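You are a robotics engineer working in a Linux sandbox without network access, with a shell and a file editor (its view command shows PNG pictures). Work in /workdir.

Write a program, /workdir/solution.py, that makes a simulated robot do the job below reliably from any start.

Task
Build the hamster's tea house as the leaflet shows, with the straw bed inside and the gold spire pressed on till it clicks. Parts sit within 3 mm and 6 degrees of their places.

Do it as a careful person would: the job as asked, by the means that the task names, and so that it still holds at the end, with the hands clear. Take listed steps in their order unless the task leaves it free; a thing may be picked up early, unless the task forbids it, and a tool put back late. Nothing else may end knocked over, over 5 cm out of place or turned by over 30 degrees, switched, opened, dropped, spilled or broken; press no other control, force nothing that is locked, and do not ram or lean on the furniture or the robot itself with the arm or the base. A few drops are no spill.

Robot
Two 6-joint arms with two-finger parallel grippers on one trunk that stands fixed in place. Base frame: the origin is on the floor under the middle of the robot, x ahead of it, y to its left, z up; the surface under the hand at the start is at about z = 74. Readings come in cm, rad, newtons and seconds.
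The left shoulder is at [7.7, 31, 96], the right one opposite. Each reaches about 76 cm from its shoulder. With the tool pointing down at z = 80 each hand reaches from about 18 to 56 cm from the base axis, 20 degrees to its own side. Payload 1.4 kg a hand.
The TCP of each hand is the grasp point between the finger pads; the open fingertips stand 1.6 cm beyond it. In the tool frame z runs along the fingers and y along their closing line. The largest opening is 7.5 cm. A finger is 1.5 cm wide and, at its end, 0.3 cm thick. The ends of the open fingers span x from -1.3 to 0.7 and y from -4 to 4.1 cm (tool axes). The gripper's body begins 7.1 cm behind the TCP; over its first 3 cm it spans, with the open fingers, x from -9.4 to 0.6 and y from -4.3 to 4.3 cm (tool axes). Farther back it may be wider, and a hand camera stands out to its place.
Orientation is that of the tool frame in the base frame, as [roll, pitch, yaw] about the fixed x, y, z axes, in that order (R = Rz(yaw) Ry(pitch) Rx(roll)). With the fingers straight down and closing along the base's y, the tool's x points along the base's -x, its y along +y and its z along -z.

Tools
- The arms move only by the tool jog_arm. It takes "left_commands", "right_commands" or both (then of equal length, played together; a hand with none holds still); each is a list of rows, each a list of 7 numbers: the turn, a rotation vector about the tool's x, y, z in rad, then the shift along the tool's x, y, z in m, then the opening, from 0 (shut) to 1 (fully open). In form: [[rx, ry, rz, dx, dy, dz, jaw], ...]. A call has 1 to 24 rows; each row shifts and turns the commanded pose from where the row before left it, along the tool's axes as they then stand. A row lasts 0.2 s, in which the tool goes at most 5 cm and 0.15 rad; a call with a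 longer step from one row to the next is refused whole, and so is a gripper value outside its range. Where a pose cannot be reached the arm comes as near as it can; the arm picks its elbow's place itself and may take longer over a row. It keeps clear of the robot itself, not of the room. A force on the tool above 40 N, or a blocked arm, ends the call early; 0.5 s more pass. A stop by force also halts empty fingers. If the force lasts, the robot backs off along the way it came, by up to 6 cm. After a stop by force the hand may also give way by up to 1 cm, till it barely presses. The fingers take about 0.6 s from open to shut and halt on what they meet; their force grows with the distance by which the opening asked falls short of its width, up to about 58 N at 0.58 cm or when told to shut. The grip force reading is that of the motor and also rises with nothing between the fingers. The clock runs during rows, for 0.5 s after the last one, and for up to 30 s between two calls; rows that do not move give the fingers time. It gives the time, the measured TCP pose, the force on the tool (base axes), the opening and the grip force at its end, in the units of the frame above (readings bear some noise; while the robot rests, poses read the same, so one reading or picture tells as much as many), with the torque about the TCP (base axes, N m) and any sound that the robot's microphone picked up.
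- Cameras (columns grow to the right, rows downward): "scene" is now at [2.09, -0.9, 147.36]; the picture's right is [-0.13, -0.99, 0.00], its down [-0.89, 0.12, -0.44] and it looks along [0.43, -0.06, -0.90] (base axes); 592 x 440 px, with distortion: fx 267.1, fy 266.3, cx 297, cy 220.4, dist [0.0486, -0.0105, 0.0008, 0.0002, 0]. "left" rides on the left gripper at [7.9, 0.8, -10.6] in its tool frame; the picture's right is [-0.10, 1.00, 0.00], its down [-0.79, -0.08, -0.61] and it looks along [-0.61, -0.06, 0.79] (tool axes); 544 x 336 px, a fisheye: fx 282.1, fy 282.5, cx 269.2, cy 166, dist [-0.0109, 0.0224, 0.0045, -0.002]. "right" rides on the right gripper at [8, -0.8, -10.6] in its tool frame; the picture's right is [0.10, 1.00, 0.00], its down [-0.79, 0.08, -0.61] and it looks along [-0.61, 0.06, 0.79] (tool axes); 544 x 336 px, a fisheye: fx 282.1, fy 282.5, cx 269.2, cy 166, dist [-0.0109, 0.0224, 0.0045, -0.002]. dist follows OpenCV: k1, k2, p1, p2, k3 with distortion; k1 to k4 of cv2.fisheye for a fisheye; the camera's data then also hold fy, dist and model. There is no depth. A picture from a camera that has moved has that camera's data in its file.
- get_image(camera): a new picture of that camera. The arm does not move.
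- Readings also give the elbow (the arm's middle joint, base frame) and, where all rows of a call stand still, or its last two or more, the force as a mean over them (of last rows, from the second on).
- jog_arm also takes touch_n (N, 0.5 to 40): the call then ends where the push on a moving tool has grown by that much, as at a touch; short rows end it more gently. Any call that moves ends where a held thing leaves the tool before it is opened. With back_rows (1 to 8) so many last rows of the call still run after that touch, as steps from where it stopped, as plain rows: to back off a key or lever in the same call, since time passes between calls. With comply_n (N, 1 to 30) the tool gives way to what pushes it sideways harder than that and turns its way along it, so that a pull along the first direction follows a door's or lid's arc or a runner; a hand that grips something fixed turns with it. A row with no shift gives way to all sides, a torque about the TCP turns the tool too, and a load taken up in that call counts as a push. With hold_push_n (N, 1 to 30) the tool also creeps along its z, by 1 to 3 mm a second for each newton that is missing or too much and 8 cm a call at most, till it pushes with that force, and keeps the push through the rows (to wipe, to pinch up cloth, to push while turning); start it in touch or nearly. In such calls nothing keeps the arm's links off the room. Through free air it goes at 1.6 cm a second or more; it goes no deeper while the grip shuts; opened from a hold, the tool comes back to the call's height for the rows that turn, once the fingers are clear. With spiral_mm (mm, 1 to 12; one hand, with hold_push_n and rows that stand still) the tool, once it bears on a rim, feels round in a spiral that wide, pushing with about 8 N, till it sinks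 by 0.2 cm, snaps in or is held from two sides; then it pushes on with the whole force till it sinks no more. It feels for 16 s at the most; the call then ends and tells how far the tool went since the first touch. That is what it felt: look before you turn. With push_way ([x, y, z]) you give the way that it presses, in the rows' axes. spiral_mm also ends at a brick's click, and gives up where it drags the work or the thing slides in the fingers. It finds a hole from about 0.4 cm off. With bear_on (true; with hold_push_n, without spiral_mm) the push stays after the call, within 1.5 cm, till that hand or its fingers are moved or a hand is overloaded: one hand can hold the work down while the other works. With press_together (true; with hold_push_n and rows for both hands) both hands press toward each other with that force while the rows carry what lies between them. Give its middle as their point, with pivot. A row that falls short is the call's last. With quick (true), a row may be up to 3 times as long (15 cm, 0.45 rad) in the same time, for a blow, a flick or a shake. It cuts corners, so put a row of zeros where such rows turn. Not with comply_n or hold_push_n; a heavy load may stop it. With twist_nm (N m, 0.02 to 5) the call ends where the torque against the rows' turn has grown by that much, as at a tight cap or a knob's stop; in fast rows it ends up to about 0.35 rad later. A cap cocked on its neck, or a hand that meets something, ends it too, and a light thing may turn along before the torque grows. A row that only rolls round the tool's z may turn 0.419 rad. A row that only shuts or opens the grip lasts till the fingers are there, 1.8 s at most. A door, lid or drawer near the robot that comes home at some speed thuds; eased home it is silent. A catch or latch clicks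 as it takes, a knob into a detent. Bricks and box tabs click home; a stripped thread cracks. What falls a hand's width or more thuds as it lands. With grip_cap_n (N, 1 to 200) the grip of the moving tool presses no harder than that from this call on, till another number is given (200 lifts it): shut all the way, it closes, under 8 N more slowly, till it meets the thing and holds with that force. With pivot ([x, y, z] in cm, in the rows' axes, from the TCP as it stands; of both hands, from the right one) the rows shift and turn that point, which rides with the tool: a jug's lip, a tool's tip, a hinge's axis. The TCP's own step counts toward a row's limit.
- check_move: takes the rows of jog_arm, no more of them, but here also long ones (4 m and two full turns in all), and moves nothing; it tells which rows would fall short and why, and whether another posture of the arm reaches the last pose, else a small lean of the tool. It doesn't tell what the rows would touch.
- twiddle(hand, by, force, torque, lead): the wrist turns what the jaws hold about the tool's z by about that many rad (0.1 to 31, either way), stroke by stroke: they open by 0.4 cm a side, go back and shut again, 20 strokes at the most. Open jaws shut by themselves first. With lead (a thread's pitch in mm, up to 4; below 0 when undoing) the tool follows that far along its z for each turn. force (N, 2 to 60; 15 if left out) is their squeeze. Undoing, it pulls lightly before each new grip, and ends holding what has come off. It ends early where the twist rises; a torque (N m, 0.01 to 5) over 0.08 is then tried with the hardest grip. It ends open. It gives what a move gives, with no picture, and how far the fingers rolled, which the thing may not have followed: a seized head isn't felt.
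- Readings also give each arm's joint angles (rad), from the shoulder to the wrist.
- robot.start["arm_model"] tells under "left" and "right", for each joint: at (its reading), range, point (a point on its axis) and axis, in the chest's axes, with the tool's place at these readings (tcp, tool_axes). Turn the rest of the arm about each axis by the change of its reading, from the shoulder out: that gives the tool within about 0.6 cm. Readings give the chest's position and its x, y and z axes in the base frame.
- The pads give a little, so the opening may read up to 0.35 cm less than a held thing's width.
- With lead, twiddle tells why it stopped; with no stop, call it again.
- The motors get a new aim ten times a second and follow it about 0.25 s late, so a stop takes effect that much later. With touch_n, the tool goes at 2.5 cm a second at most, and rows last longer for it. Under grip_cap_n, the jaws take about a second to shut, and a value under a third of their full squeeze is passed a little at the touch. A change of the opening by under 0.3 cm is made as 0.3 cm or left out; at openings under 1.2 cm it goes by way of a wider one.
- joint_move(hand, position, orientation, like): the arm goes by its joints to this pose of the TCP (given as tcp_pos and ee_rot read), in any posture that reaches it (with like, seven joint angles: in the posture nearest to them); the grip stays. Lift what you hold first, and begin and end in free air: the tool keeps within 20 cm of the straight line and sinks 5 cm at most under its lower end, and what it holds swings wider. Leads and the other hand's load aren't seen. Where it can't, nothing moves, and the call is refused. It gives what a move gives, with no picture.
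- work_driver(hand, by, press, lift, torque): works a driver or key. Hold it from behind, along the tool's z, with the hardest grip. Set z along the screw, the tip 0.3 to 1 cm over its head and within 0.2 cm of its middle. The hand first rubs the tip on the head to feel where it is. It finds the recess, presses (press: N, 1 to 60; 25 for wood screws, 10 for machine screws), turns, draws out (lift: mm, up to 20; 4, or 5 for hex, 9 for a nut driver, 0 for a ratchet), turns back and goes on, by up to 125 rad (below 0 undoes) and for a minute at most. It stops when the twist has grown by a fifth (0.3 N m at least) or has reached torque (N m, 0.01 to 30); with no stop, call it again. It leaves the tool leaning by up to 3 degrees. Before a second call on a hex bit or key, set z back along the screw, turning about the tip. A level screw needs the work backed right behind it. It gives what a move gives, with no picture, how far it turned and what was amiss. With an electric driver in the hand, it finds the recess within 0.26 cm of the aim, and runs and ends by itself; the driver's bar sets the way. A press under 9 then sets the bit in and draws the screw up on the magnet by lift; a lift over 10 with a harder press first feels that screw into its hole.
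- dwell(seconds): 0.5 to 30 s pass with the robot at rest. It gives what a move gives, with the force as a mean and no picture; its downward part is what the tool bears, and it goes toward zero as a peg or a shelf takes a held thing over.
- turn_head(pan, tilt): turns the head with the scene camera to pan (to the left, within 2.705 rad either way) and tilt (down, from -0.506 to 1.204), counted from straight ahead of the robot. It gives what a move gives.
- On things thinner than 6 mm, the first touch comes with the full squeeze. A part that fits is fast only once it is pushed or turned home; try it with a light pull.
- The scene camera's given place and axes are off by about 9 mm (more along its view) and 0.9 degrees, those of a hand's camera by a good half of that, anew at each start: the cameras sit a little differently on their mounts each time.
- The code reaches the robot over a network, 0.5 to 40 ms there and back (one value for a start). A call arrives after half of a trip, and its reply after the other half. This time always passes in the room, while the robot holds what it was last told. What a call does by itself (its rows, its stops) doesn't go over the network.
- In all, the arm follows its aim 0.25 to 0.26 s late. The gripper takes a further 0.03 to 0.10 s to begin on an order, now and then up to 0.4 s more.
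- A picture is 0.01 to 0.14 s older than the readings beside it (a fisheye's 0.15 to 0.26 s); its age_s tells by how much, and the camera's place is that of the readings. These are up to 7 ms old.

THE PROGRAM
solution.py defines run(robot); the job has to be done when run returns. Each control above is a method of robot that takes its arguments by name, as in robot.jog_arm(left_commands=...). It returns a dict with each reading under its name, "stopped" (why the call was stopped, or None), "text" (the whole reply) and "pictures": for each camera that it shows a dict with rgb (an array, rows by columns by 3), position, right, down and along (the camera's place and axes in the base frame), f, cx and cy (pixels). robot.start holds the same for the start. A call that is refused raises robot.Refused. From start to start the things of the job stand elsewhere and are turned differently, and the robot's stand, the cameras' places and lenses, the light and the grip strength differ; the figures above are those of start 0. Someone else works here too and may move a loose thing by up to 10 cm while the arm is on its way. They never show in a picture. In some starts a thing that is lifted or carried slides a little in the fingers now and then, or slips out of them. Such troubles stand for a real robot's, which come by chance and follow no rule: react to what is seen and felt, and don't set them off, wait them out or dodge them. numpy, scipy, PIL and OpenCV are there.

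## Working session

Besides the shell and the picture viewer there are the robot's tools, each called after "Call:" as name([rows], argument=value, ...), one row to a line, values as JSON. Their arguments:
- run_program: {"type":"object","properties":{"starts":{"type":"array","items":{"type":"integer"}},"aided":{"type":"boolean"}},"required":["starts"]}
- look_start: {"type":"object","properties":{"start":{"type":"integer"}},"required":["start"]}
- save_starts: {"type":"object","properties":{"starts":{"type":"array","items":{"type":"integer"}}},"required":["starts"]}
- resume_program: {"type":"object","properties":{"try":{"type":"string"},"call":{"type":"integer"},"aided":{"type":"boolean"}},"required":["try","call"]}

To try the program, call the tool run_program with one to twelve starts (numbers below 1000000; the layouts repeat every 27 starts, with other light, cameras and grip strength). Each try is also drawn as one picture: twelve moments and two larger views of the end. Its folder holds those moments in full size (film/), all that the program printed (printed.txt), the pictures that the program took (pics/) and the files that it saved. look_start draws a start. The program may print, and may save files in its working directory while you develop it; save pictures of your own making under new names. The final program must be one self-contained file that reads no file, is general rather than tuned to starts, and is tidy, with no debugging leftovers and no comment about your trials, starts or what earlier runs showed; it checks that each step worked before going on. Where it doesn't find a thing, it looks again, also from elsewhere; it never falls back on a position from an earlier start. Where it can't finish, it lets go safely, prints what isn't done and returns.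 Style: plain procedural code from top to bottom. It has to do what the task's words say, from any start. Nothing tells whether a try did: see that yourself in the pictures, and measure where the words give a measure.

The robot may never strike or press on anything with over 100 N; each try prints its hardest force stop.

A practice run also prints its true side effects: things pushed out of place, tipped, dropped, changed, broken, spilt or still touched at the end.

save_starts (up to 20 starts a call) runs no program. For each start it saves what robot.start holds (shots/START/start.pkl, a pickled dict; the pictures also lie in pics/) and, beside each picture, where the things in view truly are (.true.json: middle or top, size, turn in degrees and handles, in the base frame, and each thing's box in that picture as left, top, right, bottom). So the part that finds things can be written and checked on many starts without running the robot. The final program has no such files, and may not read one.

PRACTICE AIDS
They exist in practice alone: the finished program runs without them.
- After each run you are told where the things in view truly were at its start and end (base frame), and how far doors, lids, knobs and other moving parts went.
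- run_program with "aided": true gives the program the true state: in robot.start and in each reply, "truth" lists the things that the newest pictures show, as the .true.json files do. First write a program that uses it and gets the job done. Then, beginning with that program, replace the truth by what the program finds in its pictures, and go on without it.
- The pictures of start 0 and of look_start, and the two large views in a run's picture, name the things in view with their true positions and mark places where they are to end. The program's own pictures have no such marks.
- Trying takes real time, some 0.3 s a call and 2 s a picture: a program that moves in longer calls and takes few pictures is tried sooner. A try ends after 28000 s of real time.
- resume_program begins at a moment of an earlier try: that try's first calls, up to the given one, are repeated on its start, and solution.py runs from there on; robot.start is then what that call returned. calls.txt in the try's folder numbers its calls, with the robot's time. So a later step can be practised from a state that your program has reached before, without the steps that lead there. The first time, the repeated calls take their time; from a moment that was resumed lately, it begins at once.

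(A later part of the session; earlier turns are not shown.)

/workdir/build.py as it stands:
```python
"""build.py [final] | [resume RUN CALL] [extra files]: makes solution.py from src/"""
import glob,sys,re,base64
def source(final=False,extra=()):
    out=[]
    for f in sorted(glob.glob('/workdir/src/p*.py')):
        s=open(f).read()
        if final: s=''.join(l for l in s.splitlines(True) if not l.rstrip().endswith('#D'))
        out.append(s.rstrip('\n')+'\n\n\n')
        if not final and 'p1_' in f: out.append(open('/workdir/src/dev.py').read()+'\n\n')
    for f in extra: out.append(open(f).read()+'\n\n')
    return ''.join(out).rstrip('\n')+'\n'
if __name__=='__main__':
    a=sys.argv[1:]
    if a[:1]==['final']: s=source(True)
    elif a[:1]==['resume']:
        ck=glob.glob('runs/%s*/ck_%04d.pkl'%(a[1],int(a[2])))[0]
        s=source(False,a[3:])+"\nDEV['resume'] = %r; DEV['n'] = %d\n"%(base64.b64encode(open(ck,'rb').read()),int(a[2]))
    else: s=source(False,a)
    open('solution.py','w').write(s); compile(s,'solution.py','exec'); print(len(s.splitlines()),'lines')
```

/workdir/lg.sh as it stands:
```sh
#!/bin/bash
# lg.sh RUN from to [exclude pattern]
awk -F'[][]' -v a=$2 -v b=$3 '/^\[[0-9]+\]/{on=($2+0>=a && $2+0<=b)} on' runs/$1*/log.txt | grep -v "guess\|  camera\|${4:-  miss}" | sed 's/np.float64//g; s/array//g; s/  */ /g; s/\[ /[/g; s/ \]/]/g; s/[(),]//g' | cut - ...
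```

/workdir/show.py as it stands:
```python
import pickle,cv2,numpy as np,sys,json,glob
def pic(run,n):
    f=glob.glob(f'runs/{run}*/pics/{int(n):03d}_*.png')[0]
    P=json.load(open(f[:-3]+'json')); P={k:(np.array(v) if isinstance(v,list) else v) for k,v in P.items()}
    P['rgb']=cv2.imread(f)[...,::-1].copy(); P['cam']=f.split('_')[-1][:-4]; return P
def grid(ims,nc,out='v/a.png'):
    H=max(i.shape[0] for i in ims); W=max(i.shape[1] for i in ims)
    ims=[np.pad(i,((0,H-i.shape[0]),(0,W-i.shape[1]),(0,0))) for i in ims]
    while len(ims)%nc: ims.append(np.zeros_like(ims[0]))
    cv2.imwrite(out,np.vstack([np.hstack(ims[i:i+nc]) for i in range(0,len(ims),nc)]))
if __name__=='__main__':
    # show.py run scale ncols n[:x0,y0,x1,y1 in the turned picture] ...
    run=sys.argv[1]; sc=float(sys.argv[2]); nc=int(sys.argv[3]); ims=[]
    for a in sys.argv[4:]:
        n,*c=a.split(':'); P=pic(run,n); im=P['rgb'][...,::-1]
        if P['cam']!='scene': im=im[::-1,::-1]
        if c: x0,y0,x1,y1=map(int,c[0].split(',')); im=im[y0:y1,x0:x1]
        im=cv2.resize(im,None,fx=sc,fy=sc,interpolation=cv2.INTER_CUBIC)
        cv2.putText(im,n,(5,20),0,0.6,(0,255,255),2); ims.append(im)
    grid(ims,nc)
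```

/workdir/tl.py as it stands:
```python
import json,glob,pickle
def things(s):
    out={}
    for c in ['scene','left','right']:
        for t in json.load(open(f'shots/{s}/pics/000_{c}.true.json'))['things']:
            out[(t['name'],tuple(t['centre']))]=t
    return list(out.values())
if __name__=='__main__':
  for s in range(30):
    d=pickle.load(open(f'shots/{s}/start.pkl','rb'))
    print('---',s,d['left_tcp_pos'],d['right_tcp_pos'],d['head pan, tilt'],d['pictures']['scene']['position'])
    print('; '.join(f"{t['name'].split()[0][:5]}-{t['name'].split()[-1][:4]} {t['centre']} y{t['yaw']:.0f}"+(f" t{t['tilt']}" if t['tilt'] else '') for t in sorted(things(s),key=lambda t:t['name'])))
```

```bash
cd /workdir && ./lg.sh 042_start306 608 790 'widen' 200 | grep -v "part wall\|look" | head -175
```

```text
[608] stuck at 2.00 0.70 1.97
[608] stuck at 1.60 0.85 1.54
[608] stuck at 1.20 0.86 1.15
[608] stuck at 0.80 0.90 0.82
[608] stuck at 0.40 0.87 0.40
[608] placed 0.90 [0.01 -0. -0.02 0.12 -0.01 0.43]
[608] ===== step 8 wall robot t 820.90 real 1444.98 cpu 107.85
[608] plan left 5.82 open 2.56 lean 45.00 t [5.2 33.4 6.45] r [100.8 100.8 -41.8] to t [5.7 0. 3.2] r [0. 0. 0.] 5.2 2
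[610] left follow 15 dq [2. -0. -0. 2. 14. 11.] t [5.09 33.69 10.34]
[614] left follow 3 dq [1. -2. -1. 3. 2. 1.] t [5.17 33.47 8.35]
[616] miss [1.1 -0.7 -0.8 0. -0.3 -0.1] step [0. 11. 0. -6. -7. 0.] push [0. 0. 0. 0. 0. 0.]
[617] miss [1. 0.1 0.1 0.2 -0.3 -0.1] step [0. 0. 0. -7. 0. 0.] push [0. 0. 0. 0. 0. 0.]
[618] miss [-0.2 -0.3 0.2 0.2 -0. -0.1] step [0. 0. 0. 0. 0. 0.] push [0. 0. 0. 0. 0. 0.]
[619] left follow 2 dq [-1. -2. 5. -3. -0. 1.] t [5.13 33.3 6.84]
[619] miss [1.8 0.8 -3.8 0. -0.3 0.] step [0. 8. 0. -8. 4. 0.] push [0. 0. 0. 0. 0. 0.]
[620] miss [-1.2 0.7 -0.9 -0. 0.3 0.] step [0. 0. 0. 6. 6. 0.] push [0. 0. 0. 0. 0. 0.]
[621] miss [-0.2 0.6 -0. -0.1 0.2 0.] step [0. 0. 0. 0. 0. 0.] push [0. 0. 0. 0. 0. 0.]
[621] grasp miss [-0.02 0.06 -0. -0. 0.01 0.]
[622] gap 0.31 force 31.70
[623] left follow 7 dq [2. 17. -9. 6. -1. -1.] t [5.17 33.43 9.47]
[624] left follow 17 dq [-3. -28. 43. -24. 0. -7.] t [5.5 3.31 17.18]
[625] watch t [-12.12 -0.03 21.33] r [0. 137. 0.]
[626] right follow 8 dq [5. 12. -7. 12. -1. -7.] t [-12.26 0.1 21.07]
[630] line up True 0 [0.4 -0.15 -0.83 0.35 0.77 0.99]
[630] miss [3.5 -1.5 -4.1 -0.1 0.1 1.2] step [0. 17. 0. -24. 7. 25.] push [0. 0. 0. 0. 0. 0.]
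[631] miss [2. -1.5 -2. -0.3 0.1 0.4] step [0. 10. 0. -16. 0. 12.] push [0. 0. 0. 0. 0. 0.]
[632] miss [3.4 -2.3 6.4 -0.2 -0.3 0.1] step [0. -19. 0. -23. 0. 9.] push [0. 0. 0. 0. 0. 0.]
[633] miss [2.1 -1.3 0.5 0.3 -0.3 -0.4] step [0. 0. 0. -12. 0. 0.] push [0. 0. 0. 0. 0. 0.]
[634] miss [0.7 -0.4 1.8 0.7 0.4 -0.5] step [0. -6. 0. 0. 0. 0.] push [0. 0. 0. 0. 0. 0.]
[635] miss [4. -0.7 1.5 0.4 0.1 -0.3] step [0. 54. -117. 66. 7. -7.] push [0. 0. 0. 0. 0. 0.]
[636] left follow 3 dq [0. 3. -35. 13. -2. 2.] t [5.82 3.08 17.15]
[636] miss [-0.8 1.1 -4.6 -0.1 0.3 -0.2] step [0. 14. 0. 8. 0. 0.] push [0. 0. 0. 0. 0. 0.]
[637] miss [2. -0.5 5.4 -0.5 -0.5 -0.1] step [0. -18. 0. -10. 0. 0.] push [0. 0. 0. 0. 0. 0.]
[638] miss [0.9 -1. -1.3 -0.2 -0.3 -0.2] step [0. 6. 0. -7. 0. 0.] push [0. 0. 0. 0. 0. 0.]
[639] miss [-0.9 -0.6 2.7 -0.1 -0. -0.3] step [0. -9. 0. 0. -6. 0.] push [0. 0. 0. 0. 0. 0.]
[640] miss [0.5 -0.9 0.9 0. -0.8 -0.1] step [0. 0. 0. 0. 0. 0.] push [0. 0. 0. 0. 0. 0.]
[643] line up True 1 [0.51 -0.15 0.28 -0.13 -0.8 0.51]
[643] miss [3.5 -0.9 0.9 0. -0.4 0.4] step [0. 0. 0. -17. 6. 0.] push [0. 0. 0. 0. 0. 0.]
[643] miss [5.2 -1.3 1.4 0. -0.4 0.6] step [0. -4. 0. -18. 8. 8.] push [0. 0. 0. 0. 0. 0.]
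[644] miss [6.7 -1. 7.8 0. -0.6 0.2] step [0. -27. 0. -19. 11. 0.] push [0. 0. 0. 0. 0. 0.]
[645] miss [4. 1. 8. 0.4 -0.2 0.4] step [0. -29. 0. -8. 13. 0.] push [0. 0. 0. 0. 0. 0.]
[646] miss [1.6 -2.4 2. -0.1 0.3 -0.2] step [0. -5. 0. -10. -5. 0.] push [0. 0. 0. 0. 0. 0.]
[647] miss [8.1 -3.6 4.1 -0. -0.2 0.1] step [0. -11. 0. -30. 5. 0.] push [0. 0. 0. 0. 0. 0.]
[648] miss [7. -6.7 4.5 -0.1 0.2 -0.2] step [0. 61. -142. 67. -9. 0.] push [0. 0. 0. 0. 0. 0.]
[649] left follow 3 dq [-1. -19. 32. -13. 3. -0.] t [5.43 3.18 16.41]
[649] miss [3. -2. -0.2 -0. -0. 0.] step [0. 0. 0. -12. 0. 0.] push [0. 0. 0. 0. 0. 0.]
[650] miss [2.9 -2.2 4.6 -0. 0.1 -0.] step [0. -14. 0. -13. 0. 0.] push [0. 0. 0. 0. 0. 0.]
[651] miss [0.3 -1.1 -0.8 0.2 0.3 0.] step [0. 4. 0. -4. -3. 0.] push [0. 0. 0. 0. 0. 0.]
[652] miss [1.2 -1.7 0.4 0. 0.1 -0.1] step [0. 0. 0. -7. -3. 0.] push [0. 0. 0. 0. 0. 0.]
[653] miss [-0.2 -0.2 -1.7 0.2 0.2 -0.] step [0. 6. 0. 0. 0. 0.] push [0. 0. 0. 0. 0. 0.]
[654] miss [2.3 -1.3 0.9 0.1 0.1 -0.] step [0. 0. 0. -9. 0. 0.] push [0. 0. 0. 0. 0. 0.]
[658] line up True 2 [-0.01 -0.03 0.48 -0.01 0.34 -0.3]
[658] miss [-0.6 0.1 1.6 0.2 0.5 -0.2] step [0. -8. 0. 0. 0. 0.] push [0. 0. 0. 0. 0. 0.]
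[658] miss [-0.9 0.1 2.4 0.2 0.6 -0.4] step [0. -9. 0. 3. 0. 0.] push [0. 0. 0. 0. 0. 0.]
[659] miss [-2. 1.5 -4.1 0.2 0.6 -0.2] step [0. 13. 0. 9. 0. 0.] push [0. 0. 0. 0. 0. 0.]
[660] miss [1.9 -2.1 2.8 -0.3 -0.2 -0.2] step [0. -8. 0. -10. -3. 0.] push [0. 0. 0. 0. 0. 0.]
[661] miss [0.4 -1.5 -3.4 -0.2 -0.1 -0.3] step [0. 13. 0. -4. -5. 0.] push [0. 0. 0. 0. 0. 0.]
[662] miss [1. -0.8 4. -0. -0.3 -0.1] step [0. -13. 0. -4. 0. 0.] push [0. 0. 0. 0. 0. 0.]
[663] miss [1.7 -0.6 1.8 -0.1 -0.3 -0.1] step [0. -6. 0. -5. 0. 0.] push [0. 0. 0. 0. 0. 0.]
[664] miss [5.7 -3.1 9.9 -0.4 -0.7 -0.2] step [0. -33. 0. -21. 0. 0.] push [0. 0. 0. 0. 0. 0.]
[665] left follow 3 dq [-0. 10. 0. 2. -3. -1.] t [5.53 3.07 15.83]
[665] miss [1.8 0.1 2.6 0.1 -0.2 -0.] step [0. -9. 0. -4. 4. 0.] push [0. 0. 0. 0. 0. 0.]
[666] miss [3.6 -1.6 8.5 -0.2 -0.2 -0.2] step [0. -29. 0. -12. 0. 0.] push [0. 0. 0. 0. 0. 0.]
[667] miss [1.5 1.3 3.8 0.2 0.3 -0.] step [0. -15. 0. 0. 7. 0.] push [0. 0. 0. 0. 0. 0.]
[668] miss [1.8 -1.7 6. -0.3 0.4 -0.4] step [0. -20. 0. -8. -3. 0.] push [0. 0. 0. 0. 0. 0.]
[669] miss [-1.8 1.6 -2.3 0.2 0.7 -0.3] step [0. 6. 0. 9. 0. 0.] push [0. 0. 0. 0. 0. 0.]
[673] line up True 3 [-0.74 0.27 -2.1 1.66 2.61 0.14]
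[673] miss [-3.7 1. -7. 0.4 0.6 0.1] step [0. 34. 0. 17. -6. 0.] push [0. 0. 0. 0. 0. 0.]
[673] miss [-5.6 1.4 -10.5 0.5 0.6 0.2] step [0. 34. 0. 17. -6. 6.] push [0. 0. 0. 0. 0. 0.]
[674] left follow 3 dq [0. 62. -43. 38. 2. -3.] t [5.39 3.15 14.11]
[674] miss [2.1 -2.2 11.9 -0.1 -0.6 0.1] step [0. -40. 0. -11. -3. 0.] push [0. 0. 0. 0. 0. 0.]
[675] left follow 3 dq [-2. -8. -14. -5. 2. -2.] t [5.94 2.66 17.38]
[675] miss [-2.6 2.5 -5. 0.4 0.1 0.4] step [0. 15. 0. 12. 4. 0.] push [0. 0. 0. 0. 0. 0.]
[676] miss [2. -0.6 4.9 -0. -0.4 0.2] step [0. -17. 0. -7. 2. 0.] push [0. 0. 0. 0. 0. 0.]
[677] miss [1.2 -2.5 3.4 -0.1 -0.3 0.] step [0. -10. 0. -9. -6. 0.] push [0. 0. 0. 0. 0. 0.]
[678] miss [3.4 -1. 1.4 0.1 -0.4 0.4] step [0. -4. 0. -12. 5. 0.] push [0. 0. 0. 0. 0. 0.]
[679] miss [0.4 1.6 -1.7 0.3 0.1 0.4] step [0. 4. 0. 3. 7. 0.] push [0. 0. 0. 0. 0. 0.]
[680] miss [1.6 -1.9 1.5 -0.2 -0.1 0.1] step [0. -3. 0. -10. -3. 0.] push [0. 0. 0. 0. 0. 0.]
[681] miss [0.4 -2.6 2.3 -0. 0.1 -0.] step [0. -6. 0. -8. -8. 0.] push [0. 0. 0. 0. 0. 0.]
[682] miss [1.1 -2.4 -0.3 0.2 0.2 0.1] step [0. 3. 0. -10. -5. 6.] push [0. 0. 0. 0. 0. 0.]
[683] miss [5.9 -3.4 9.3 0.2 -0.5 0.] step [0. -30. 0. -23. 0. 0.] push [0. 0. 0. 0. 0. 0.]
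[684] left follow 3 dq [1. -5. 28. -16. 0. 1.] t [5.52 3.05 15.89]
[684] miss [1. -1.1 2.5 0.6 0.3 -0.1] step [-4. -10. 0. -5. 9. 0.] push [0. 0. 0. 0. 0. 0.]
[688] line up True 4 [-0.11 0.03 0.44 0.25 0.62 -0.53]
[688] miss [-1.3 0.5 1.5 0.3 0.7 -0.4] step [0. -9. 0. 8. 0. 0.] push [0. 0. 0. 0. 0. 0.]
[688] miss [-2. 0.7 2.2 0.4 0.8 -0.6] step [0. -9. 0. 8. -3. -6.] push [0. 0. 0. 0. 0. 0.]
[689] miss [-3.1 0. -0.3 0.3 0.8 -0.5] step [0. 0. 0. 8. -6. 0.] push [0. 0. 0. 0. 0. 0.]
[690] miss [0.9 -1.6 -1.3 0.2 0.2 -0.4] step [0. 6. 0. -5. -4. 0.] push [0. 0. 0. 0. 0. 0.]
[691] miss [2.1 -0.7 -2. 0.4 -0. -0.3] step [0. 8. 0. -6. 0. 0.] push [0. 0. 0. 0. 0. 0.]
[692] miss [0.6 0.9 -3.8 0.5 0.1 -0.1] step [0. 12. 0. 0. 4. 0.] push [0. 0. 0. 0. 0. 0.]
[693] miss [-0.7 -0. -2. 0.4 0.3 -0.4] step [0. 7. 0. 0. 0. 0.] push [0. 0. 0. 0. 0. 0.]
[694] miss [1.2 -1.1 2.4 0.2 0.1 -0.4] step [0. -8. 0. -5. 0. 0.] push [0. 0. 0. 0. 0. 0.]
[695] miss [2.9 -2. 5.2 0.3 0.1 -0.4] step [0. -16. 0. -11. 0. 0.] push [0. 0. 0. 0. 0. 0.]
[696] miss [6.1 -3.9 5.4 0.3 0.1 -0.4] step [0. 55. -143. 78. 0. -8.] push [0. 0. 0. 0. 0. 0.]
[697] left follow 3 dq [-0. 17. -35. 23. 0. -2.] t [5.62 3.07 16.36]
[697] miss [1.1 -1.1 0.2 -0. -0.2 0.1] step [0. 0. 0. -5. 0. 0.] push [0. 0. 0. 0. 0. 0.]
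[698] miss [2.4 -2.3 1.9 -0.1 -0.3 0.1] step [0. -4. 0. -12. -2. 0.] push [0. 0. 0. 0. 0. 0.]
[699] miss [5.8 -3.5 10.6 -0.1 -0.7 0.1] step [0. -35. 0. -23. 0. 0.] push [0. 0. 0. 0. 0. 0.]
[700] left follow 3 dq [-0. 13. 8. -5. 2. 1.] t [5.6 3.08 15.48]
[703] line up True 5 [0.26 0.03 -0.19 0.57 -0.23 0.17]
[703] miss [2.1 0.1 -0.6 0.3 -0.3 0.1] step [0. 0. 0. -7. 8. 0.] push [0. 0. 0. 0. 0. 0.]
[703] miss [3.1 0.1 -0.9 0.4 -0.3 0.2] step [0. 3. 0. -8. 7. 0.] push [0. 0. 0. 0. 0. 0.]
[704] miss [3.1 -1.2 1.7 0.1 -0.3 -0.1] step [0. -5. 0. -11. 0. 0.] push [0. 0. 0. 0. 0. 0.]
[705] miss [2.5 0.7 4.5 0.2 -0.1 -0.] step [0. -16. 0. -4. 7. 0.] push [0. 0. 0. 0. 0. 0.]
[706] miss [-0.4 1.6 2. 0.2 0.6 0.] step [0. -9. 0. 5. 5. 0.] push [0. 0. 0. 0. 0. 0.]
[707] miss [2.1 -0.7 9.7 0.1 0.5 -0.1] step [0. -34. 0. -7. 0. 0.] push [0. 0. 0. 0. 0. 0.]
[708] left follow 3 dq [-1. -11. 10. -12. 1. 1.] t [5.59 2.88 16.46]
[708] miss [-0.2 1.1 -2.1 0.3 0.9 -0.1] step [4. 8. 0. 3. -8. 0.] push [0. 0. 0. 0. 0. 0.]
[709] miss [3.8 -0.3 2. 0.2 0.4 0.] step [3. -5. 0. -11. 0. 0.] push [0. 0. 0. 0. 0. 0.]
[710] miss [-0.2 2.7 1.3 0.7 1. 0.1] step [4. -6. 0. 7. 0. 0.] push [0. 0. 0. 0. 0. 0.]
[711] miss [0.2 2.4 1.2 0.6 0.8 -0.1] step [4. -5. 0. 5. 0. 0.] push [0. 0. 0. 0. 0. 0.]
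[712] miss [1.8 0.8 1. 0.5 0.7 0.1] step [3. -3. 0. -3. 0. 0.] push [0. 0. 0. 0. 0. 0.]
[713] miss [-0.2 -2.1 2.8 0.5 0.8 -0.3] step [0. 57. -132. 88. -8. 0.] push [0. 0. 0. 0. 0. 0.]
[714] left follow 3 dq [2. -11. 8. 0. 6. 0.] t [5.67 3.27 16.37]
[714] miss [0.4 -3.6 -1.4 0. -0.2 -0.4] step [0. 8. 0. -10. -12. 0.] push [0. 0. 0. 0. 0. 0.]
[718] line up False 0 [-0.1 -0.13 -2.01 0.82 0.25 -0.28]
[719] left follow 3 dq [3. 2. -20. 11. -3. -5.] t [5.89 3.05 16.14]
[719] miss [-1.1 -0.7 -4. -0.1 -0.3 0.2] step [0. 14. 0. 0. -5. 0.] push [0. 0. 0. 0. 0. 0.]
[720] miss [0.7 -1.7 2.5 -0.2 -0.9 0.1] step [0. -7. 0. -6. -5. 0.] push [0. 0. 0. 0. 0. 0.]
[721] miss [3.8 -1.3 5.6 -0.1 -1.3 0.3] step [0. -18. 0. -14. 4. 0.] push [0. 0. 0. 0. 0. 0.]
[722] miss [0.3 -2.3 1. -0. 0.5 -0.1] step [0. 0. 0. -7. -8. 0.] push [0. 0. 0. 0. 0. 0.]
[723] miss [0.5 2.3 2.4 1.3 0.6 0.4] step [0. -11. 0. 4. 12. 8.] push [0. 0. 0. 0. 0. 0.]
[724] miss [1.2 0.2 1.6 0.5 0.2 -0.7] step [0. -6. 0. 0. 0. 0.] push [0. 0. 0. 0. 0. 0.]
[725] miss [-1.8 2.7 -4.1 0.7 0.6 -0.7] step [0. 11. 0. 15. 4. -10.] push [0. 0. 0. 0. 0. 0.]
[726] miss [-3.4 1.8 -5.3 0. 0.5 -0.8] step [0. 16. 0. 16. -3. -12.] push [0. 0. 0. 0. 0. 0.]
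[727] miss [-3.1 1.2 -7. 0.2 0.5 -0.4] step [0. 23. 0. 13. -3. -6.] push [0. 0. 0. 0. 0. 0.]
[728] miss [0.6 -1.7 0.7 -0.2 -0.1 -0.3] step [0. 0. 0. -6. -5. 0.] push [0. 0. 0. 0. 0. 0.]
[729] miss [1.1 -1.1 4.1 0. -0.2 -0.3] step [0. -13. 0. -5. 0. 0.] push [0. 0. 0. 0. 0. 0.]
[730] miss [2.3 -0.2 -1.4 0.4 0.2 -0.2] step [0. 5. 0. -7. 4. 0.] push [0. 0. 0. 0. 0. 0.]
[734] line up False 1 [0.09 -0.24 0.92 -0.3 -0.39 -0.63]
[734] miss [-0.8 -1.6 3.1 0.1 0.3 -0.5] step [0. -15. 0. 0. -8. -6.] push [0. 0. 0. 0. 0. 0.]
[734] miss [-1.1 -2.5 4.6 0.1 0.3 -0.8] step [0. -15. 0. 0. -9. -7.] push [0. 0. 0. 0. 0. 0.]
[735] miss [-7.3 4.2 -4.9 0.5 0.6 -0.4] step [0. 13. 0. 21. 0. -6.] push [0. 0. 0. 0. 0. 0.]
[736] miss [-4.5 3. -1.7 0.3 0.4 -0.1] step [0. 4. 0. 13. 0. 0.] push [0. 0. 0. 0. 0. 0.]
[737] miss [-4.8 1.3 -2.8 0.2 0.1 -0.2] step [0. 8. 0. 11. -4. 0.] push [0. 0. 0. 0. 0. 0.]
[738] miss [1.7 -0.7 -2.3 0.1 -0.3 -0.1] step [0. 9. 0. -3. 0. 0.] push [0. 0. 0. 0. 0. 0.]
[739] miss [4.5 -3.2 1.6 0. -0.6 -0.2] step [0. -4. 0. -13. -2. 0.] push [0. 0. 0. 0. 0. 0.]
[740] miss [2.7 -2.9 2.2 0.2 -0.4 -0.2] step [0. -6. 0. -9. -3. 0.] push [0. 0. 0. 0. 0. 0.]
[741] miss [4.2 -0.6 2.5 0.3 -0.4 0.] step [0. -8. 0. -8. 4. 0.] push [0. 0. 0. 0. 0. 0.]
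[742] miss [2.3 1.7 -0.8 0.3 -0.1 0.1] step [0. 0. 0. 0. 7. 0.] push [0. 0. 0. 0. 0. 0.]
[743] miss [3. -0.1 0.1 0.1 -0.2 -0.1] step [0. 0. 0. -5. 4. 0.] push [0. 0. 0. 0. 0. 0.]
[744] miss [-1.8 -0.8 -3.9 -0. 0.1 -0.3] step [0. 14. 0. 2. -5. 0.] push [0. 0. 0. 0. 0. 0.]
[745] miss [6.1 -3.2 2.1 -0. -0.6 -0.1] step [0. -5. 0. -15. 0. 0.] push [0. 0. 0. 0. 0. 0.]
[749] line up False 2 [0.4 -0.21 0.36 -0.1 -0.99 -0.29]
[749] miss [3.8 -2. 1.2 0.1 -0.5 -0.2] step [0. -4. 0. -14. 0. -6.] push [0. 0. 0. 0. 0. 0.]
[749] miss [5.8 -3. 1.8 0.1 -0.5 -0.3] step [0. -4. 0. -14. 0. -6.] push [0. 0. 0. 0. 0. 0.]
[750] miss [-0.4 -0.1 0.5 0.2 0.2 0.4] step [0. 0. 0. 0. 0. 0.] push [0. 0. 0. 0. 0. 0.]
[753] line up False 3 [-0.27 0.06 -0.93 0.59 1.05 0.04]
[753] miss [-1.5 -0.2 -3.1 0.1 0.2 0.] step [0. 16. 0. 3. -3. 0.] push [0. 0. 0. 0. 0. 0.]
[753] miss [-2.3 -0.3 -4.6 0.1 0.2 0.] step [0. 16. 0. 3. -3. 0.] push [0. 0. 0. 0. 0. 0.]
[754] miss [-1. -0.1 -5. 0.1 0.1 0.2] step [0. 17. 0. 0. 0. 4.] push [0. 0. 0. 0. 0. 0.]
[755] miss [-0.7 0.1 -3.9 0.1 -0. -0.1] step [0. 14. 0. 0. 0. 0.] push [0. 0. 0. 0. 0. 0.]
[756] miss [-6.6 3.8 -10.6 0.2 0.3 -0.] step [0. 34. 0. 18. 0. 0.] push [0. 0. 0. 0. 0. 0.]
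[757] left follow 3 dq [0. 28. -19. 21. -2. -0.] t [5.49 3.35 14.3]
[757] miss [4.2 -2.1 5.6 -0.3 -0.7 0.] step [0. -19. 0. -10. 0. 0.] push [0. 0. 0. 0. 0. 0.]
[758] miss [0.9 -0.8 -0.4 -0.2 -0.5 -0.1] step [0. 0. 0. 0. 0. 0.] push [0. 0. 0. 0. 0. 0.]
[761] line up False 4 [-0.03 -0.16 -1.11 0.71 0.21 1.19]
[761] miss [1.4 -2.8 -3.7 0.1 -0.5 1.] step [0. 22. 0. -15. -3. 21.] push [0. 0. 0. 0. 0. 0.]
[761] miss [2.1 -4.1 -5.6 0.1 -0.6 1.4] step [-9. 18. 0. -13. 22. 25.] push [0. 0. 0. 0. 0. 0.]
[762] miss [3. -8.2 -6.5 -0.4 -0.9 0.7] step [-9. 24. 0. -20. 11. 16.] push [0. 0. 0. 0. 0. 0.]
[763] miss [10.7 -9.7 9.9 -0.7 -1.7 0.5] step [-7. -33. 0. -34. 12. 9.] push [0. 0. 0. 0. 0. 0.]
[764] left follow 3 dq [2. 24. 32. -12. 1. 3.] t [5.55 3.03 13.43]
[764] miss [1.2 -3.7 11.4 -0.5 -0.8 -0.2] step [0. -38. 0. -7. -8. -4.] push [0. 0. 0. 0. 0. 0.]
[765] left follow 3 dq [2. -3. 10. -7. 1. -3.] t [5.87 2.87 15.51]
[765] miss [-1.4 -2.1 0.6 -0.2 -0.5 0.2] step [0. 0. 0. -1. -7. 0.] push [0. 0. 0. 0. 0. 0.]
[766] miss [-4.9 1.2 0.2 0.2 -0.3 0.3] step [0. 0. 0. 10. -4. 0.] push [0. 0. 0. 0. 0. 0.]
[767] miss [-7.9 4.5 -8.1 0.5 -0.2 0.5] step [-7. 21. 0. 22. 19. 0.] push [0. 0. 0. 0. 0. 0.]
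[768] miss [15. -8.8 8.8 -0.9 -1.7 0.4] step [0. -27. 0. -40. 0. 4.] push [0. 0. 0. 0. 0. 0.]
[769] left follow 3 dq [-1. 19. 47. -2. 1. 6.] t [4.98 3.12 13.17]
[769] miss [11.6 -5. 12.7 -0.6 -1.4 -0.] step [0. -43. 0. -26. 4. -4.] push [0. 0. 0. 0. 0. 0.]
[770] left follow 3 dq [1. -27. 31. -17. 2. 1.] t [5.7 2.83 16.29]
[770] miss [1.1 -2. -3.3 -0.3 -0.2 -0.] step [0. 13. 0. -5. -3. 0.] push [0. 0. 0. 0. 0. 0.]
[771] miss [-0.2 0.2 5.5 -0.1 -0.2 0.] step [0. -19. 0. 0. 0. 0.] push [0. 0. 0. 0. 0. 0.]
[772] miss [-6.7 6.1 -3.1 0.4 0.4 0.1] step [0. 6. 0. 22. 5. 0.] push [0. 0. 0. 0. 0. 0.]
[776] line up False 5 [0.11 -0.02 1.46 -1.11 -1.14 -0.51]
```

```bash
cd /workdir && cat > o306.py <<'E'
exec(open('off.py').read())
rec=pickle.load(open('runs/042_start306/rec.pkl','rb'))
np.set_printoptions(precision=3,suppress=True,linewidth=220)
for n,name,kw,r in rec:
    if 620<=n<=676 and isinstance(r,dict):
        rows=kw.get('left_commands')
        print(n,name[:9],len(rows) if rows else '-', 't %.1f'%r['t'],np.array(r['left_joint angles']),np.array(r['left_tcp_pos']),np.array(r['left_contact_force']), (np.array(rows)[:,3:6].sum(0)*100).round(2) if rows else '')
E
python3 o306.py
```

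```text
620 jog_arm 2 t 839.4 [-0.075  0.841  0.     1.318  0.967  0.759 -1.717] [52.94 24.47 83.03] [4.1 1.8 0.1] [-0.01 -0.12  0.01]
621 jog_arm 2 t 840.3 [-0.077  0.841  0.     1.321  0.969  0.761 -1.717] [52.82 24.48 82.94] [ 1.3 -0.5  0.5] [0.19 0.15 0.16]
622 jog_arm 11 t 843.1 [-0.077  0.841  0.     1.321  0.969  0.761 -1.717] [52.82 24.53 82.93] [2.4 0.4 1.4] [ 0.06 -0.13  0.05]
623 jog_arm 10 t 845.6 [-0.079  0.81   0.     1.251  1.079  0.761 -1.717] [52.79 24.6  85.91] [ 4.4  0.7 -0.9] [-2.46  0.46 -2.46]
624 jog_arm 20 t 850.2 [ 0.529  0.993  0.     0.642  0.96   0.883 -0.935] [52.48 -6.26 94.26] [-8.2  4.1 -2.5] [-26.77   1.76  16.64]
625 joint_mov - t 851.0 [ 0.531  0.998  0.     0.63   0.965  0.883 -0.935] [52.52 -6.32 94.34] [ 4.  -2.3  1.7] 
626 jog_arm - t 853.9 [ 0.531  0.998  0.     0.63   0.965  0.883 -0.935] [52.51 -6.32 94.32] [ 4.1 -1.4  1.2] 
627 joint_mov - t 854.7 [ 0.531  0.998  0.     0.632  0.965  0.883 -0.935] [52.51 -6.32 94.32] [ 4.3 -1.9  0.6] 
628 jog_arm 3 t 855.8 [ 0.532  0.995  0.     0.639  0.962  0.883 -0.935] [52.41 -6.38 94.28] [-3.7  1.8 -1.7] [-0.08  0.04  0.01]Traceback (most recent call last):
  File "/workdir/o306.py", line 7, in <module>
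    print(n,name[:9],len(rows) if rows else '-', 't %.1f'%r['t'],np.array(r['left_joint angles']),np.array(r['left_tcp_pos']),np.array(r['left_contact_force']), (np.array(rows)[:,3:6].sum(0)*100).round(2) if rows else '')
                                                          ~^^^^^
KeyError: 't'
```

```bash
cd /workdir && sed -i "s/isinstance(r,dict):/isinstance(r,dict) and 't' in r:/; s/620<=n<=676/624<=n<=704/" o306.py && python3 o306.py
```

```text
624 jog_arm 20 t 850.2 [ 0.529  0.993  0.     0.642  0.96   0.883 -0.935] [52.48 -6.26 94.26] [-8.2  4.1 -2.5] [-26.77   1.76  16.64]
625 joint_mov - t 851.0 [ 0.531  0.998  0.     0.63   0.965  0.883 -0.935] [52.52 -6.32 94.34] [ 4.  -2.3  1.7] 
626 jog_arm - t 853.9 [ 0.531  0.998  0.     0.63   0.965  0.883 -0.935] [52.51 -6.32 94.32] [ 4.1 -1.4  1.2] 
627 joint_mov - t 854.7 [ 0.531  0.998  0.     0.632  0.965  0.883 -0.935] [52.51 -6.32 94.32] [ 4.3 -1.9  0.6] 
628 jog_arm 3 t 855.8 [ 0.532  0.995  0.     0.639  0.962  0.883 -0.935] [52.41 -6.38 94.28] [-3.7  1.8 -1.7] [-0.08  0.04  0.01]
631 jog_arm 2 t 859.8 [ 0.532  1.005  0.     0.63   0.958  0.89  -0.922] [52.58 -6.38 93.86] [ 5.7 -3.1  1.6] [ 0.09 -0.26 -0.03]
632 jog_arm 2 t 860.7 [ 0.531  1.018  0.     0.667  0.941  0.888 -0.918] [52.31 -6.21 92.17] [ 8.7 -4.5  2.2] [ 0.37 -0.01  0.27]
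633 jog_arm 3 t 861.9 [ 0.531  0.995  0.     0.672  0.925  0.887 -0.908] [52.53 -6.35 93.36] [ 2.1 -1.2  0.6] [ 1.43 -0.55  0.8 ]
634 jog_arm 2 t 862.8 [ 0.531  0.997  0.     0.681  0.909  0.888 -0.906] [52.66 -6.44 93.09] [ 6.7 -4.1  2.1] [-0.99  0.28 -0.76]
635 jog_arm 2 t 863.7 [ 0.534  0.976  0.     0.719  0.897  0.888 -0.906] [52.21 -6.43 93.16] [-5.8  2.8 -1.2] [ 0.21 -0.11  0.13]
636 jog_arm 6 t 865.4 [ 0.534  1.035  0.     0.564  0.979  0.892 -0.913] [52.95 -6.76 94.39] [-9.1  4.9 -2.2] [-0.34  0.1  -0.16]
637 jog_arm 2 t 866.4 [ 0.534  1.051  0.     0.595  0.976  0.892 -0.911] [52.53 -6.51 92.39] [10.5 -5.5  1.2] [-0.75 -0.04 -0.71]
638 jog_arm 2 t 867.4 [ 0.532  1.025  0.     0.6    0.97   0.892 -0.913] [52.74 -6.45 93.73] [-11.5   5.2  -2.5] [ 1.64 -0.87  0.95]
639 jog_arm 2 t 868.4 [ 0.531  1.054  0.     0.571  0.979  0.892 -0.913] [52.95 -6.48 92.93] [ 5.5 -1.9 -0.6] [-0.94  0.31 -0.94]
640 jog_arm 2 t 869.3 [ 0.529  1.052  0.     0.564  0.99   0.883 -0.913] [52.83 -6.43 93.27] [-0.5  0.2  1.3] [0.7  0.03 0.4 ]
641 jog_arm 3 t 870.5 [ 0.529  1.047  0.     0.572  0.99   0.883 -0.913] [52.71 -6.39 93.26] [-7.2  2.2 -2.4] [-0.23 -0.1  -0.27]
644 jog_arm 2 t 874.5 [ 0.529  1.061  0.     0.592  0.981  0.881 -0.906] [52.5  -6.37 91.98] [ 9.6 -5.2  1.5] [ 0.05 -0.33 -0.21]
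645 jog_arm 3 t 875.7 [ 0.529  1.051  0.     0.618  0.951  0.881 -0.904] [52.67 -6.49 91.93] [ 9.4 -4.5  3.6] [ 0.91 -0.61  0.68]
646 jog_arm 4 t 877.0 [ 0.529  1.025  0.     0.618  0.953  0.899 -0.906] [52.89 -6.31 93.18] [-11.    5.   -1.7] [-0.04 -0.14 -0.01]
647 jog_arm 3 t 878.2 [ 0.531  0.998  0.     0.686  0.925  0.89  -0.906] [52.35 -6.17 92.73] [ 6.1 -3.4  1.6] [-0.74 -0.01 -1.19]
648 jog_arm 2 t 879.2 [ 0.527  0.976  0.     0.73   0.901  0.897 -0.906] [52.37 -5.9  92.67] [ 1.6 -2.1  1.5] [ 0.35 -0.84  0.02]
649 jog_arm 6 t 881.0 [ 0.529  1.018  0.     0.62   0.955  0.892 -0.906] [52.83 -6.34 93.6 ] [-8.2  3.3 -2.4] [-0.73  0.68 -0.33]
650 jog_arm 2 t 881.9 [ 0.529  1.026  0.     0.639  0.942  0.892 -0.906] [52.77 -6.29 92.65] [-4.6  1.7 -3.1] [-0.02 -0.18 -0.14]
651 jog_arm 2 t 882.8 [ 0.527  1.014  0.     0.627  0.941  0.892 -0.906] [53.03 -6.39 93.72] [-9.8  4.3 -2.3] [ 0.77 -0.48  0.37]
652 jog_arm 2 t 883.9 [ 0.529  1.026  0.     0.609  0.955  0.892 -0.906] [52.96 -6.35 93.48] [ 3.2 -2.8  1.2] [-0.88  0.32 -0.61]
653 jog_arm 2 t 884.9 [ 0.527  1.023  0.     0.602  0.953  0.89  -0.906] [53.09 -6.47 93.91] [-4.4  2.1 -1.7] [ 0.19 -0.1   0.1 ]
654 jog_arm 2 t 885.9 [ 0.529  1.023  0.     0.621  0.949  0.89  -0.906] [52.87 -6.38 93.39] [-5.5  3.2 -2.4] [-0.38  0.11 -0.22]
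655 jog_arm 2 t 886.9 [ 0.529  1.03   0.     0.623  0.937  0.89  -0.906] [53.02 -6.5  92.96] [ 0.7 -1.1  0.3] [ 0.41 -0.28  0.24]
656 jog_arm 3 t 888.0 [ 0.529  1.026  0.     0.63   0.934  0.89  -0.906] [52.99 -6.47 92.94] [-6.2  2.6 -2.3] [0.25 0.12 0.38]
659 jog_arm 2 t 892.3 [ 0.529  1.019  0.     0.602  0.948  0.89  -0.906] [53.15 -6.62 94.25] [-9.2  4.8 -2.4] [ 0.07 -0.1  -0.03]
660 jog_arm 2 t 893.2 [ 0.529  1.052  0.     0.576  0.981  0.89  -0.906] [52.87 -6.35 92.85] [ 0.9 -1.2 -0.7] [-1.05  0.   -0.93]
661 jog_arm 2 t 894.1 [ 0.527  1.038  0.     0.562  0.986  0.888 -0.906] [53.04 -6.41 94.09] [-9.   3.9 -2.4] [ 1.29 -0.61  0.47]
662 jog_arm 2 t 895.1 [ 0.527  1.073  0.     0.546  0.997  0.883 -0.908] [52.95 -6.41 92.61] [ 1.  -0.7 -2.6] [-1.02  0.2  -0.74]
663 jog_arm 2 t 896.0 [ 0.527  1.065  0.     0.546  0.997  0.883 -0.906] [52.93 -6.46 93.05] [ 0.8 -0.6  0.4] [ 1.14 -0.51  0.76]
664 jog_arm 2 t 896.9 [ 0.527  1.08   0.     0.571  0.998  0.883 -0.906] [52.5  -6.2  91.41] [11.  -5.9  0.2] [-0.34 -0.37 -0.51]
665 jog_arm 6 t 898.7 [ 0.529  1.052  0.     0.578  0.976  0.883 -0.906] [52.88 -6.49 92.89] [ 2.  -1.4 -0.1] [-0.29  0.01 -0.29]
666 jog_arm 2 t 899.6 [ 0.529  1.065  0.     0.593  0.974  0.887 -0.906] [52.64 -6.32 91.71] [ 6.6 -3.7  1.2] [ 0.37 -0.57  0.15]
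667 jog_arm 3 t 900.8 [ 0.531  1.035  0.     0.625  0.941  0.887 -0.906] [52.81 -6.57 92.64] [-10.    5.2  -2. ] [ 1.   -0.67  0.45]
668 jog_arm 3 t 901.9 [ 0.531  1.033  0.     0.635  0.942  0.899 -0.904] [52.74 -6.36 92.22] [ 5.9 -1.9  0.5] [-0.83 -0.13 -0.57]
669 jog_arm 4 t 903.3 [ 0.531  1.016  0.     0.62   0.935  0.89  -0.906] [53.1  -6.62 93.89] [0.3 0.3 0.5] [ 0.51 -0.36 -0.06]
670 jog_arm 2 t 904.2 [ 0.529  1.038  0.     0.553  0.97   0.89  -0.906] [53.36 -6.69 94.55] [-6.9  3.4 -0.5] [-1.39  0.39 -0.98]
671 jog_arm 3 t 905.3 [ 0.529  1.031  0.     0.531  0.977  0.89  -0.906] [53.54 -6.78 95.69] [-8.9  4.5 -2.8] [-0.52  0.32 -0.37]
674 jog_arm 6 t 909.9 [ 0.527  1.131  0.     0.482  1.037  0.885 -0.906] [52.86 -6.44 91.17] [ 8.7 -4.7  0. ] [ 0.71 -0.44  0.52]
675 jog_arm 6 t 911.6 [ 0.531  1.079  0.     0.473  1.016  0.885 -0.906] [53.37 -6.9  94.58] [-7.8  5.1 -1.4] [ 0.02 -0.02 -0.04]
676 jog_arm 2 t 912.5 [ 0.531  1.11   0.     0.473  1.037  0.887 -0.906] [52.96 -6.65 92.59] [ 8.4 -3.5  0.7] [-0.83  0.15 -0.63]
677 jog_arm 3 t 913.7 [ 0.529  1.093  0.     0.496  1.026  0.89  -0.906] [53.04 -6.51 92.9 ] [ 4.  -0.9  1.4] [ 1.6  -0.8   1.02]
678 jog_arm 4 t 915.1 [ 0.531  1.068  0.     0.536  1.002  0.885 -0.904] [52.88 -6.62 93.28] [-3.9  1.6 -1.1] [-0.06 -0.17 -0.53]
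679 jog_arm 2 t 916.0 [ 0.532  1.061  0.     0.527  0.995  0.887 -0.904] [53.09 -6.84 93.91] [0.4 0.8 0.3] [-0.39 -0.53 -0.42]
680 jog_arm 2 t 916.9 [ 0.532  1.07   0.     0.527  1.005  0.894 -0.904] [52.99 -6.58 93.29] [ 6.8 -1.7  2.1] [-0.58  0.23 -0.32]
681 jog_arm 2 t 917.9 [ 0.529  1.061  0.     0.553  0.986  0.894 -0.906] [53.05 -6.48 93.12] [ 6.2 -3.3  1.9] [ 0.68 -0.37  0.01]
682 jog_arm 2 t 918.9 [ 0.529  1.028  0.     0.602  0.956  0.888 -0.906] [52.98 -6.47 93.63] [-9.6  5.4 -3.7] [ 0.3  -0.2  -0.22]
683 jog_arm 2 t 920.2 [ 0.529  1.049  0.     0.625  0.956  0.885 -0.899] [52.52 -6.31 91.68] [ 9.4 -4.4  0.6] [-0.42 -0.04 -0.36]
684 jog_arm 6 t 922.1 [ 0.529  1.016  0.     0.648  0.92   0.885 -0.899] [52.93 -6.5  93.05] [ 0.9 -0.7 -0.6] [-0.05 -0.02  0.08]
685 jog_arm 2 t 923.2 [ 0.531  1.023  0.     0.637  0.922  0.89  -0.899] [53.06 -6.59 93.05] [ 5.  -2.3  0.6] [ 0.46 -0.39  0.22]
686 jog_arm 3 t 924.3 [ 0.531  1.018  0.     0.648  0.916  0.89  -0.899] [52.96 -6.6  92.98] [-5.8  3.5 -1.4] [-0.05  0.13  0.07]
689 jog_arm 2 t 928.6 [ 0.529  1.018  0.     0.632  0.927  0.89  -0.901] [53.1  -6.56 93.49] [-2.6  1.2 -0.2] [ 0.15 -0.24 -0.05]
690 jog_arm 2 t 929.5 [ 0.529  1.014  0.     0.628  0.942  0.885 -0.901] [52.84 -6.44 93.68] [-1.5  0.6  0. ] [-0.36  0.18 -0.4 ]
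691 jog_arm 2 t 930.4 [ 0.527  1.009  0.     0.635  0.939  0.878 -0.901] [52.76 -6.48 93.8 ] [-9.5  3.9 -2.6] [-0.12 -0.27 -0.22]
692 jog_arm 2 t 931.3 [ 0.529  1.012  0.     0.618  0.942  0.878 -0.901] [52.9  -6.62 94.15] [-2.2  1.4 -0.3] [-0.13 -0.08 -0.05]
693 jog_arm 2 t 932.3 [ 0.529  1.021  0.     0.613  0.944  0.881 -0.901] [52.97 -6.55 93.81] [-1.2  0.  -0.8] [-0.29  0.13 -0.2 ]
694 jog_arm 2 t 933.4 [ 0.529  1.033  0.     0.618  0.949  0.881 -0.901] [52.8  -6.46 92.92] [ 2.3 -1.   0.1] [ 0.33 -0.03  0.13]
695 jog_arm 2 t 934.3 [ 0.529  1.021  0.     0.661  0.929  0.881 -0.901] [52.6  -6.34 92.36] [ 0.1  0.  -0.8] [ 0.74 -0.5   0.35]
696 jog_arm 2 t 935.4 [ 0.529  0.993  0.     0.714  0.902  0.881 -0.901] [52.3  -6.17 92.32] [-10.3   4.1  -2. ] [ 0.53 -0.63  0.02]
697 jog_arm 6 t 937.1 [ 0.529  1.063  0.     0.541  1.002  0.881 -0.909] [52.91 -6.52 93.37] [ 4.9 -2.5  1.3] [-0.82  0.37 -0.55]
698 jog_arm 2 t 938.2 [ 0.527  1.061  0.     0.553  0.998  0.881 -0.909] [52.8  -6.42 93.03] [ 2.  -0.8 -0.4] [-0.03  0.01  0.  ]
699 jog_arm 2 t 939.1 [ 0.527  1.08   0.     0.576  0.997  0.878 -0.909] [52.41 -6.23 91.27] [10.1 -4.5  1. ] [ 0.37 -0.34 -0.07]
700 jog_arm 6 t 940.8 [ 0.527  1.059  0.     0.583  0.97   0.878 -0.909] [52.88 -6.5  92.48] [ 0.1 -1.1 -2. ] [-0.36  0.1  -0.22]
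701 jog_arm 3 t 941.9 [ 0.527  1.047  0.     0.565  0.977  0.878 -0.909] [53.03 -6.59 93.66] [-9.   3.8 -2.1] [ 0.74 -0.13  0.6 ]
704 jog_arm 2 t 946.2 [ 0.527  1.061  0.     0.555  0.988  0.885 -0.909] [53.   -6.5  93.14] [ 4.5 -2.7  1. ] [-0.94  0.28 -0.76]
```

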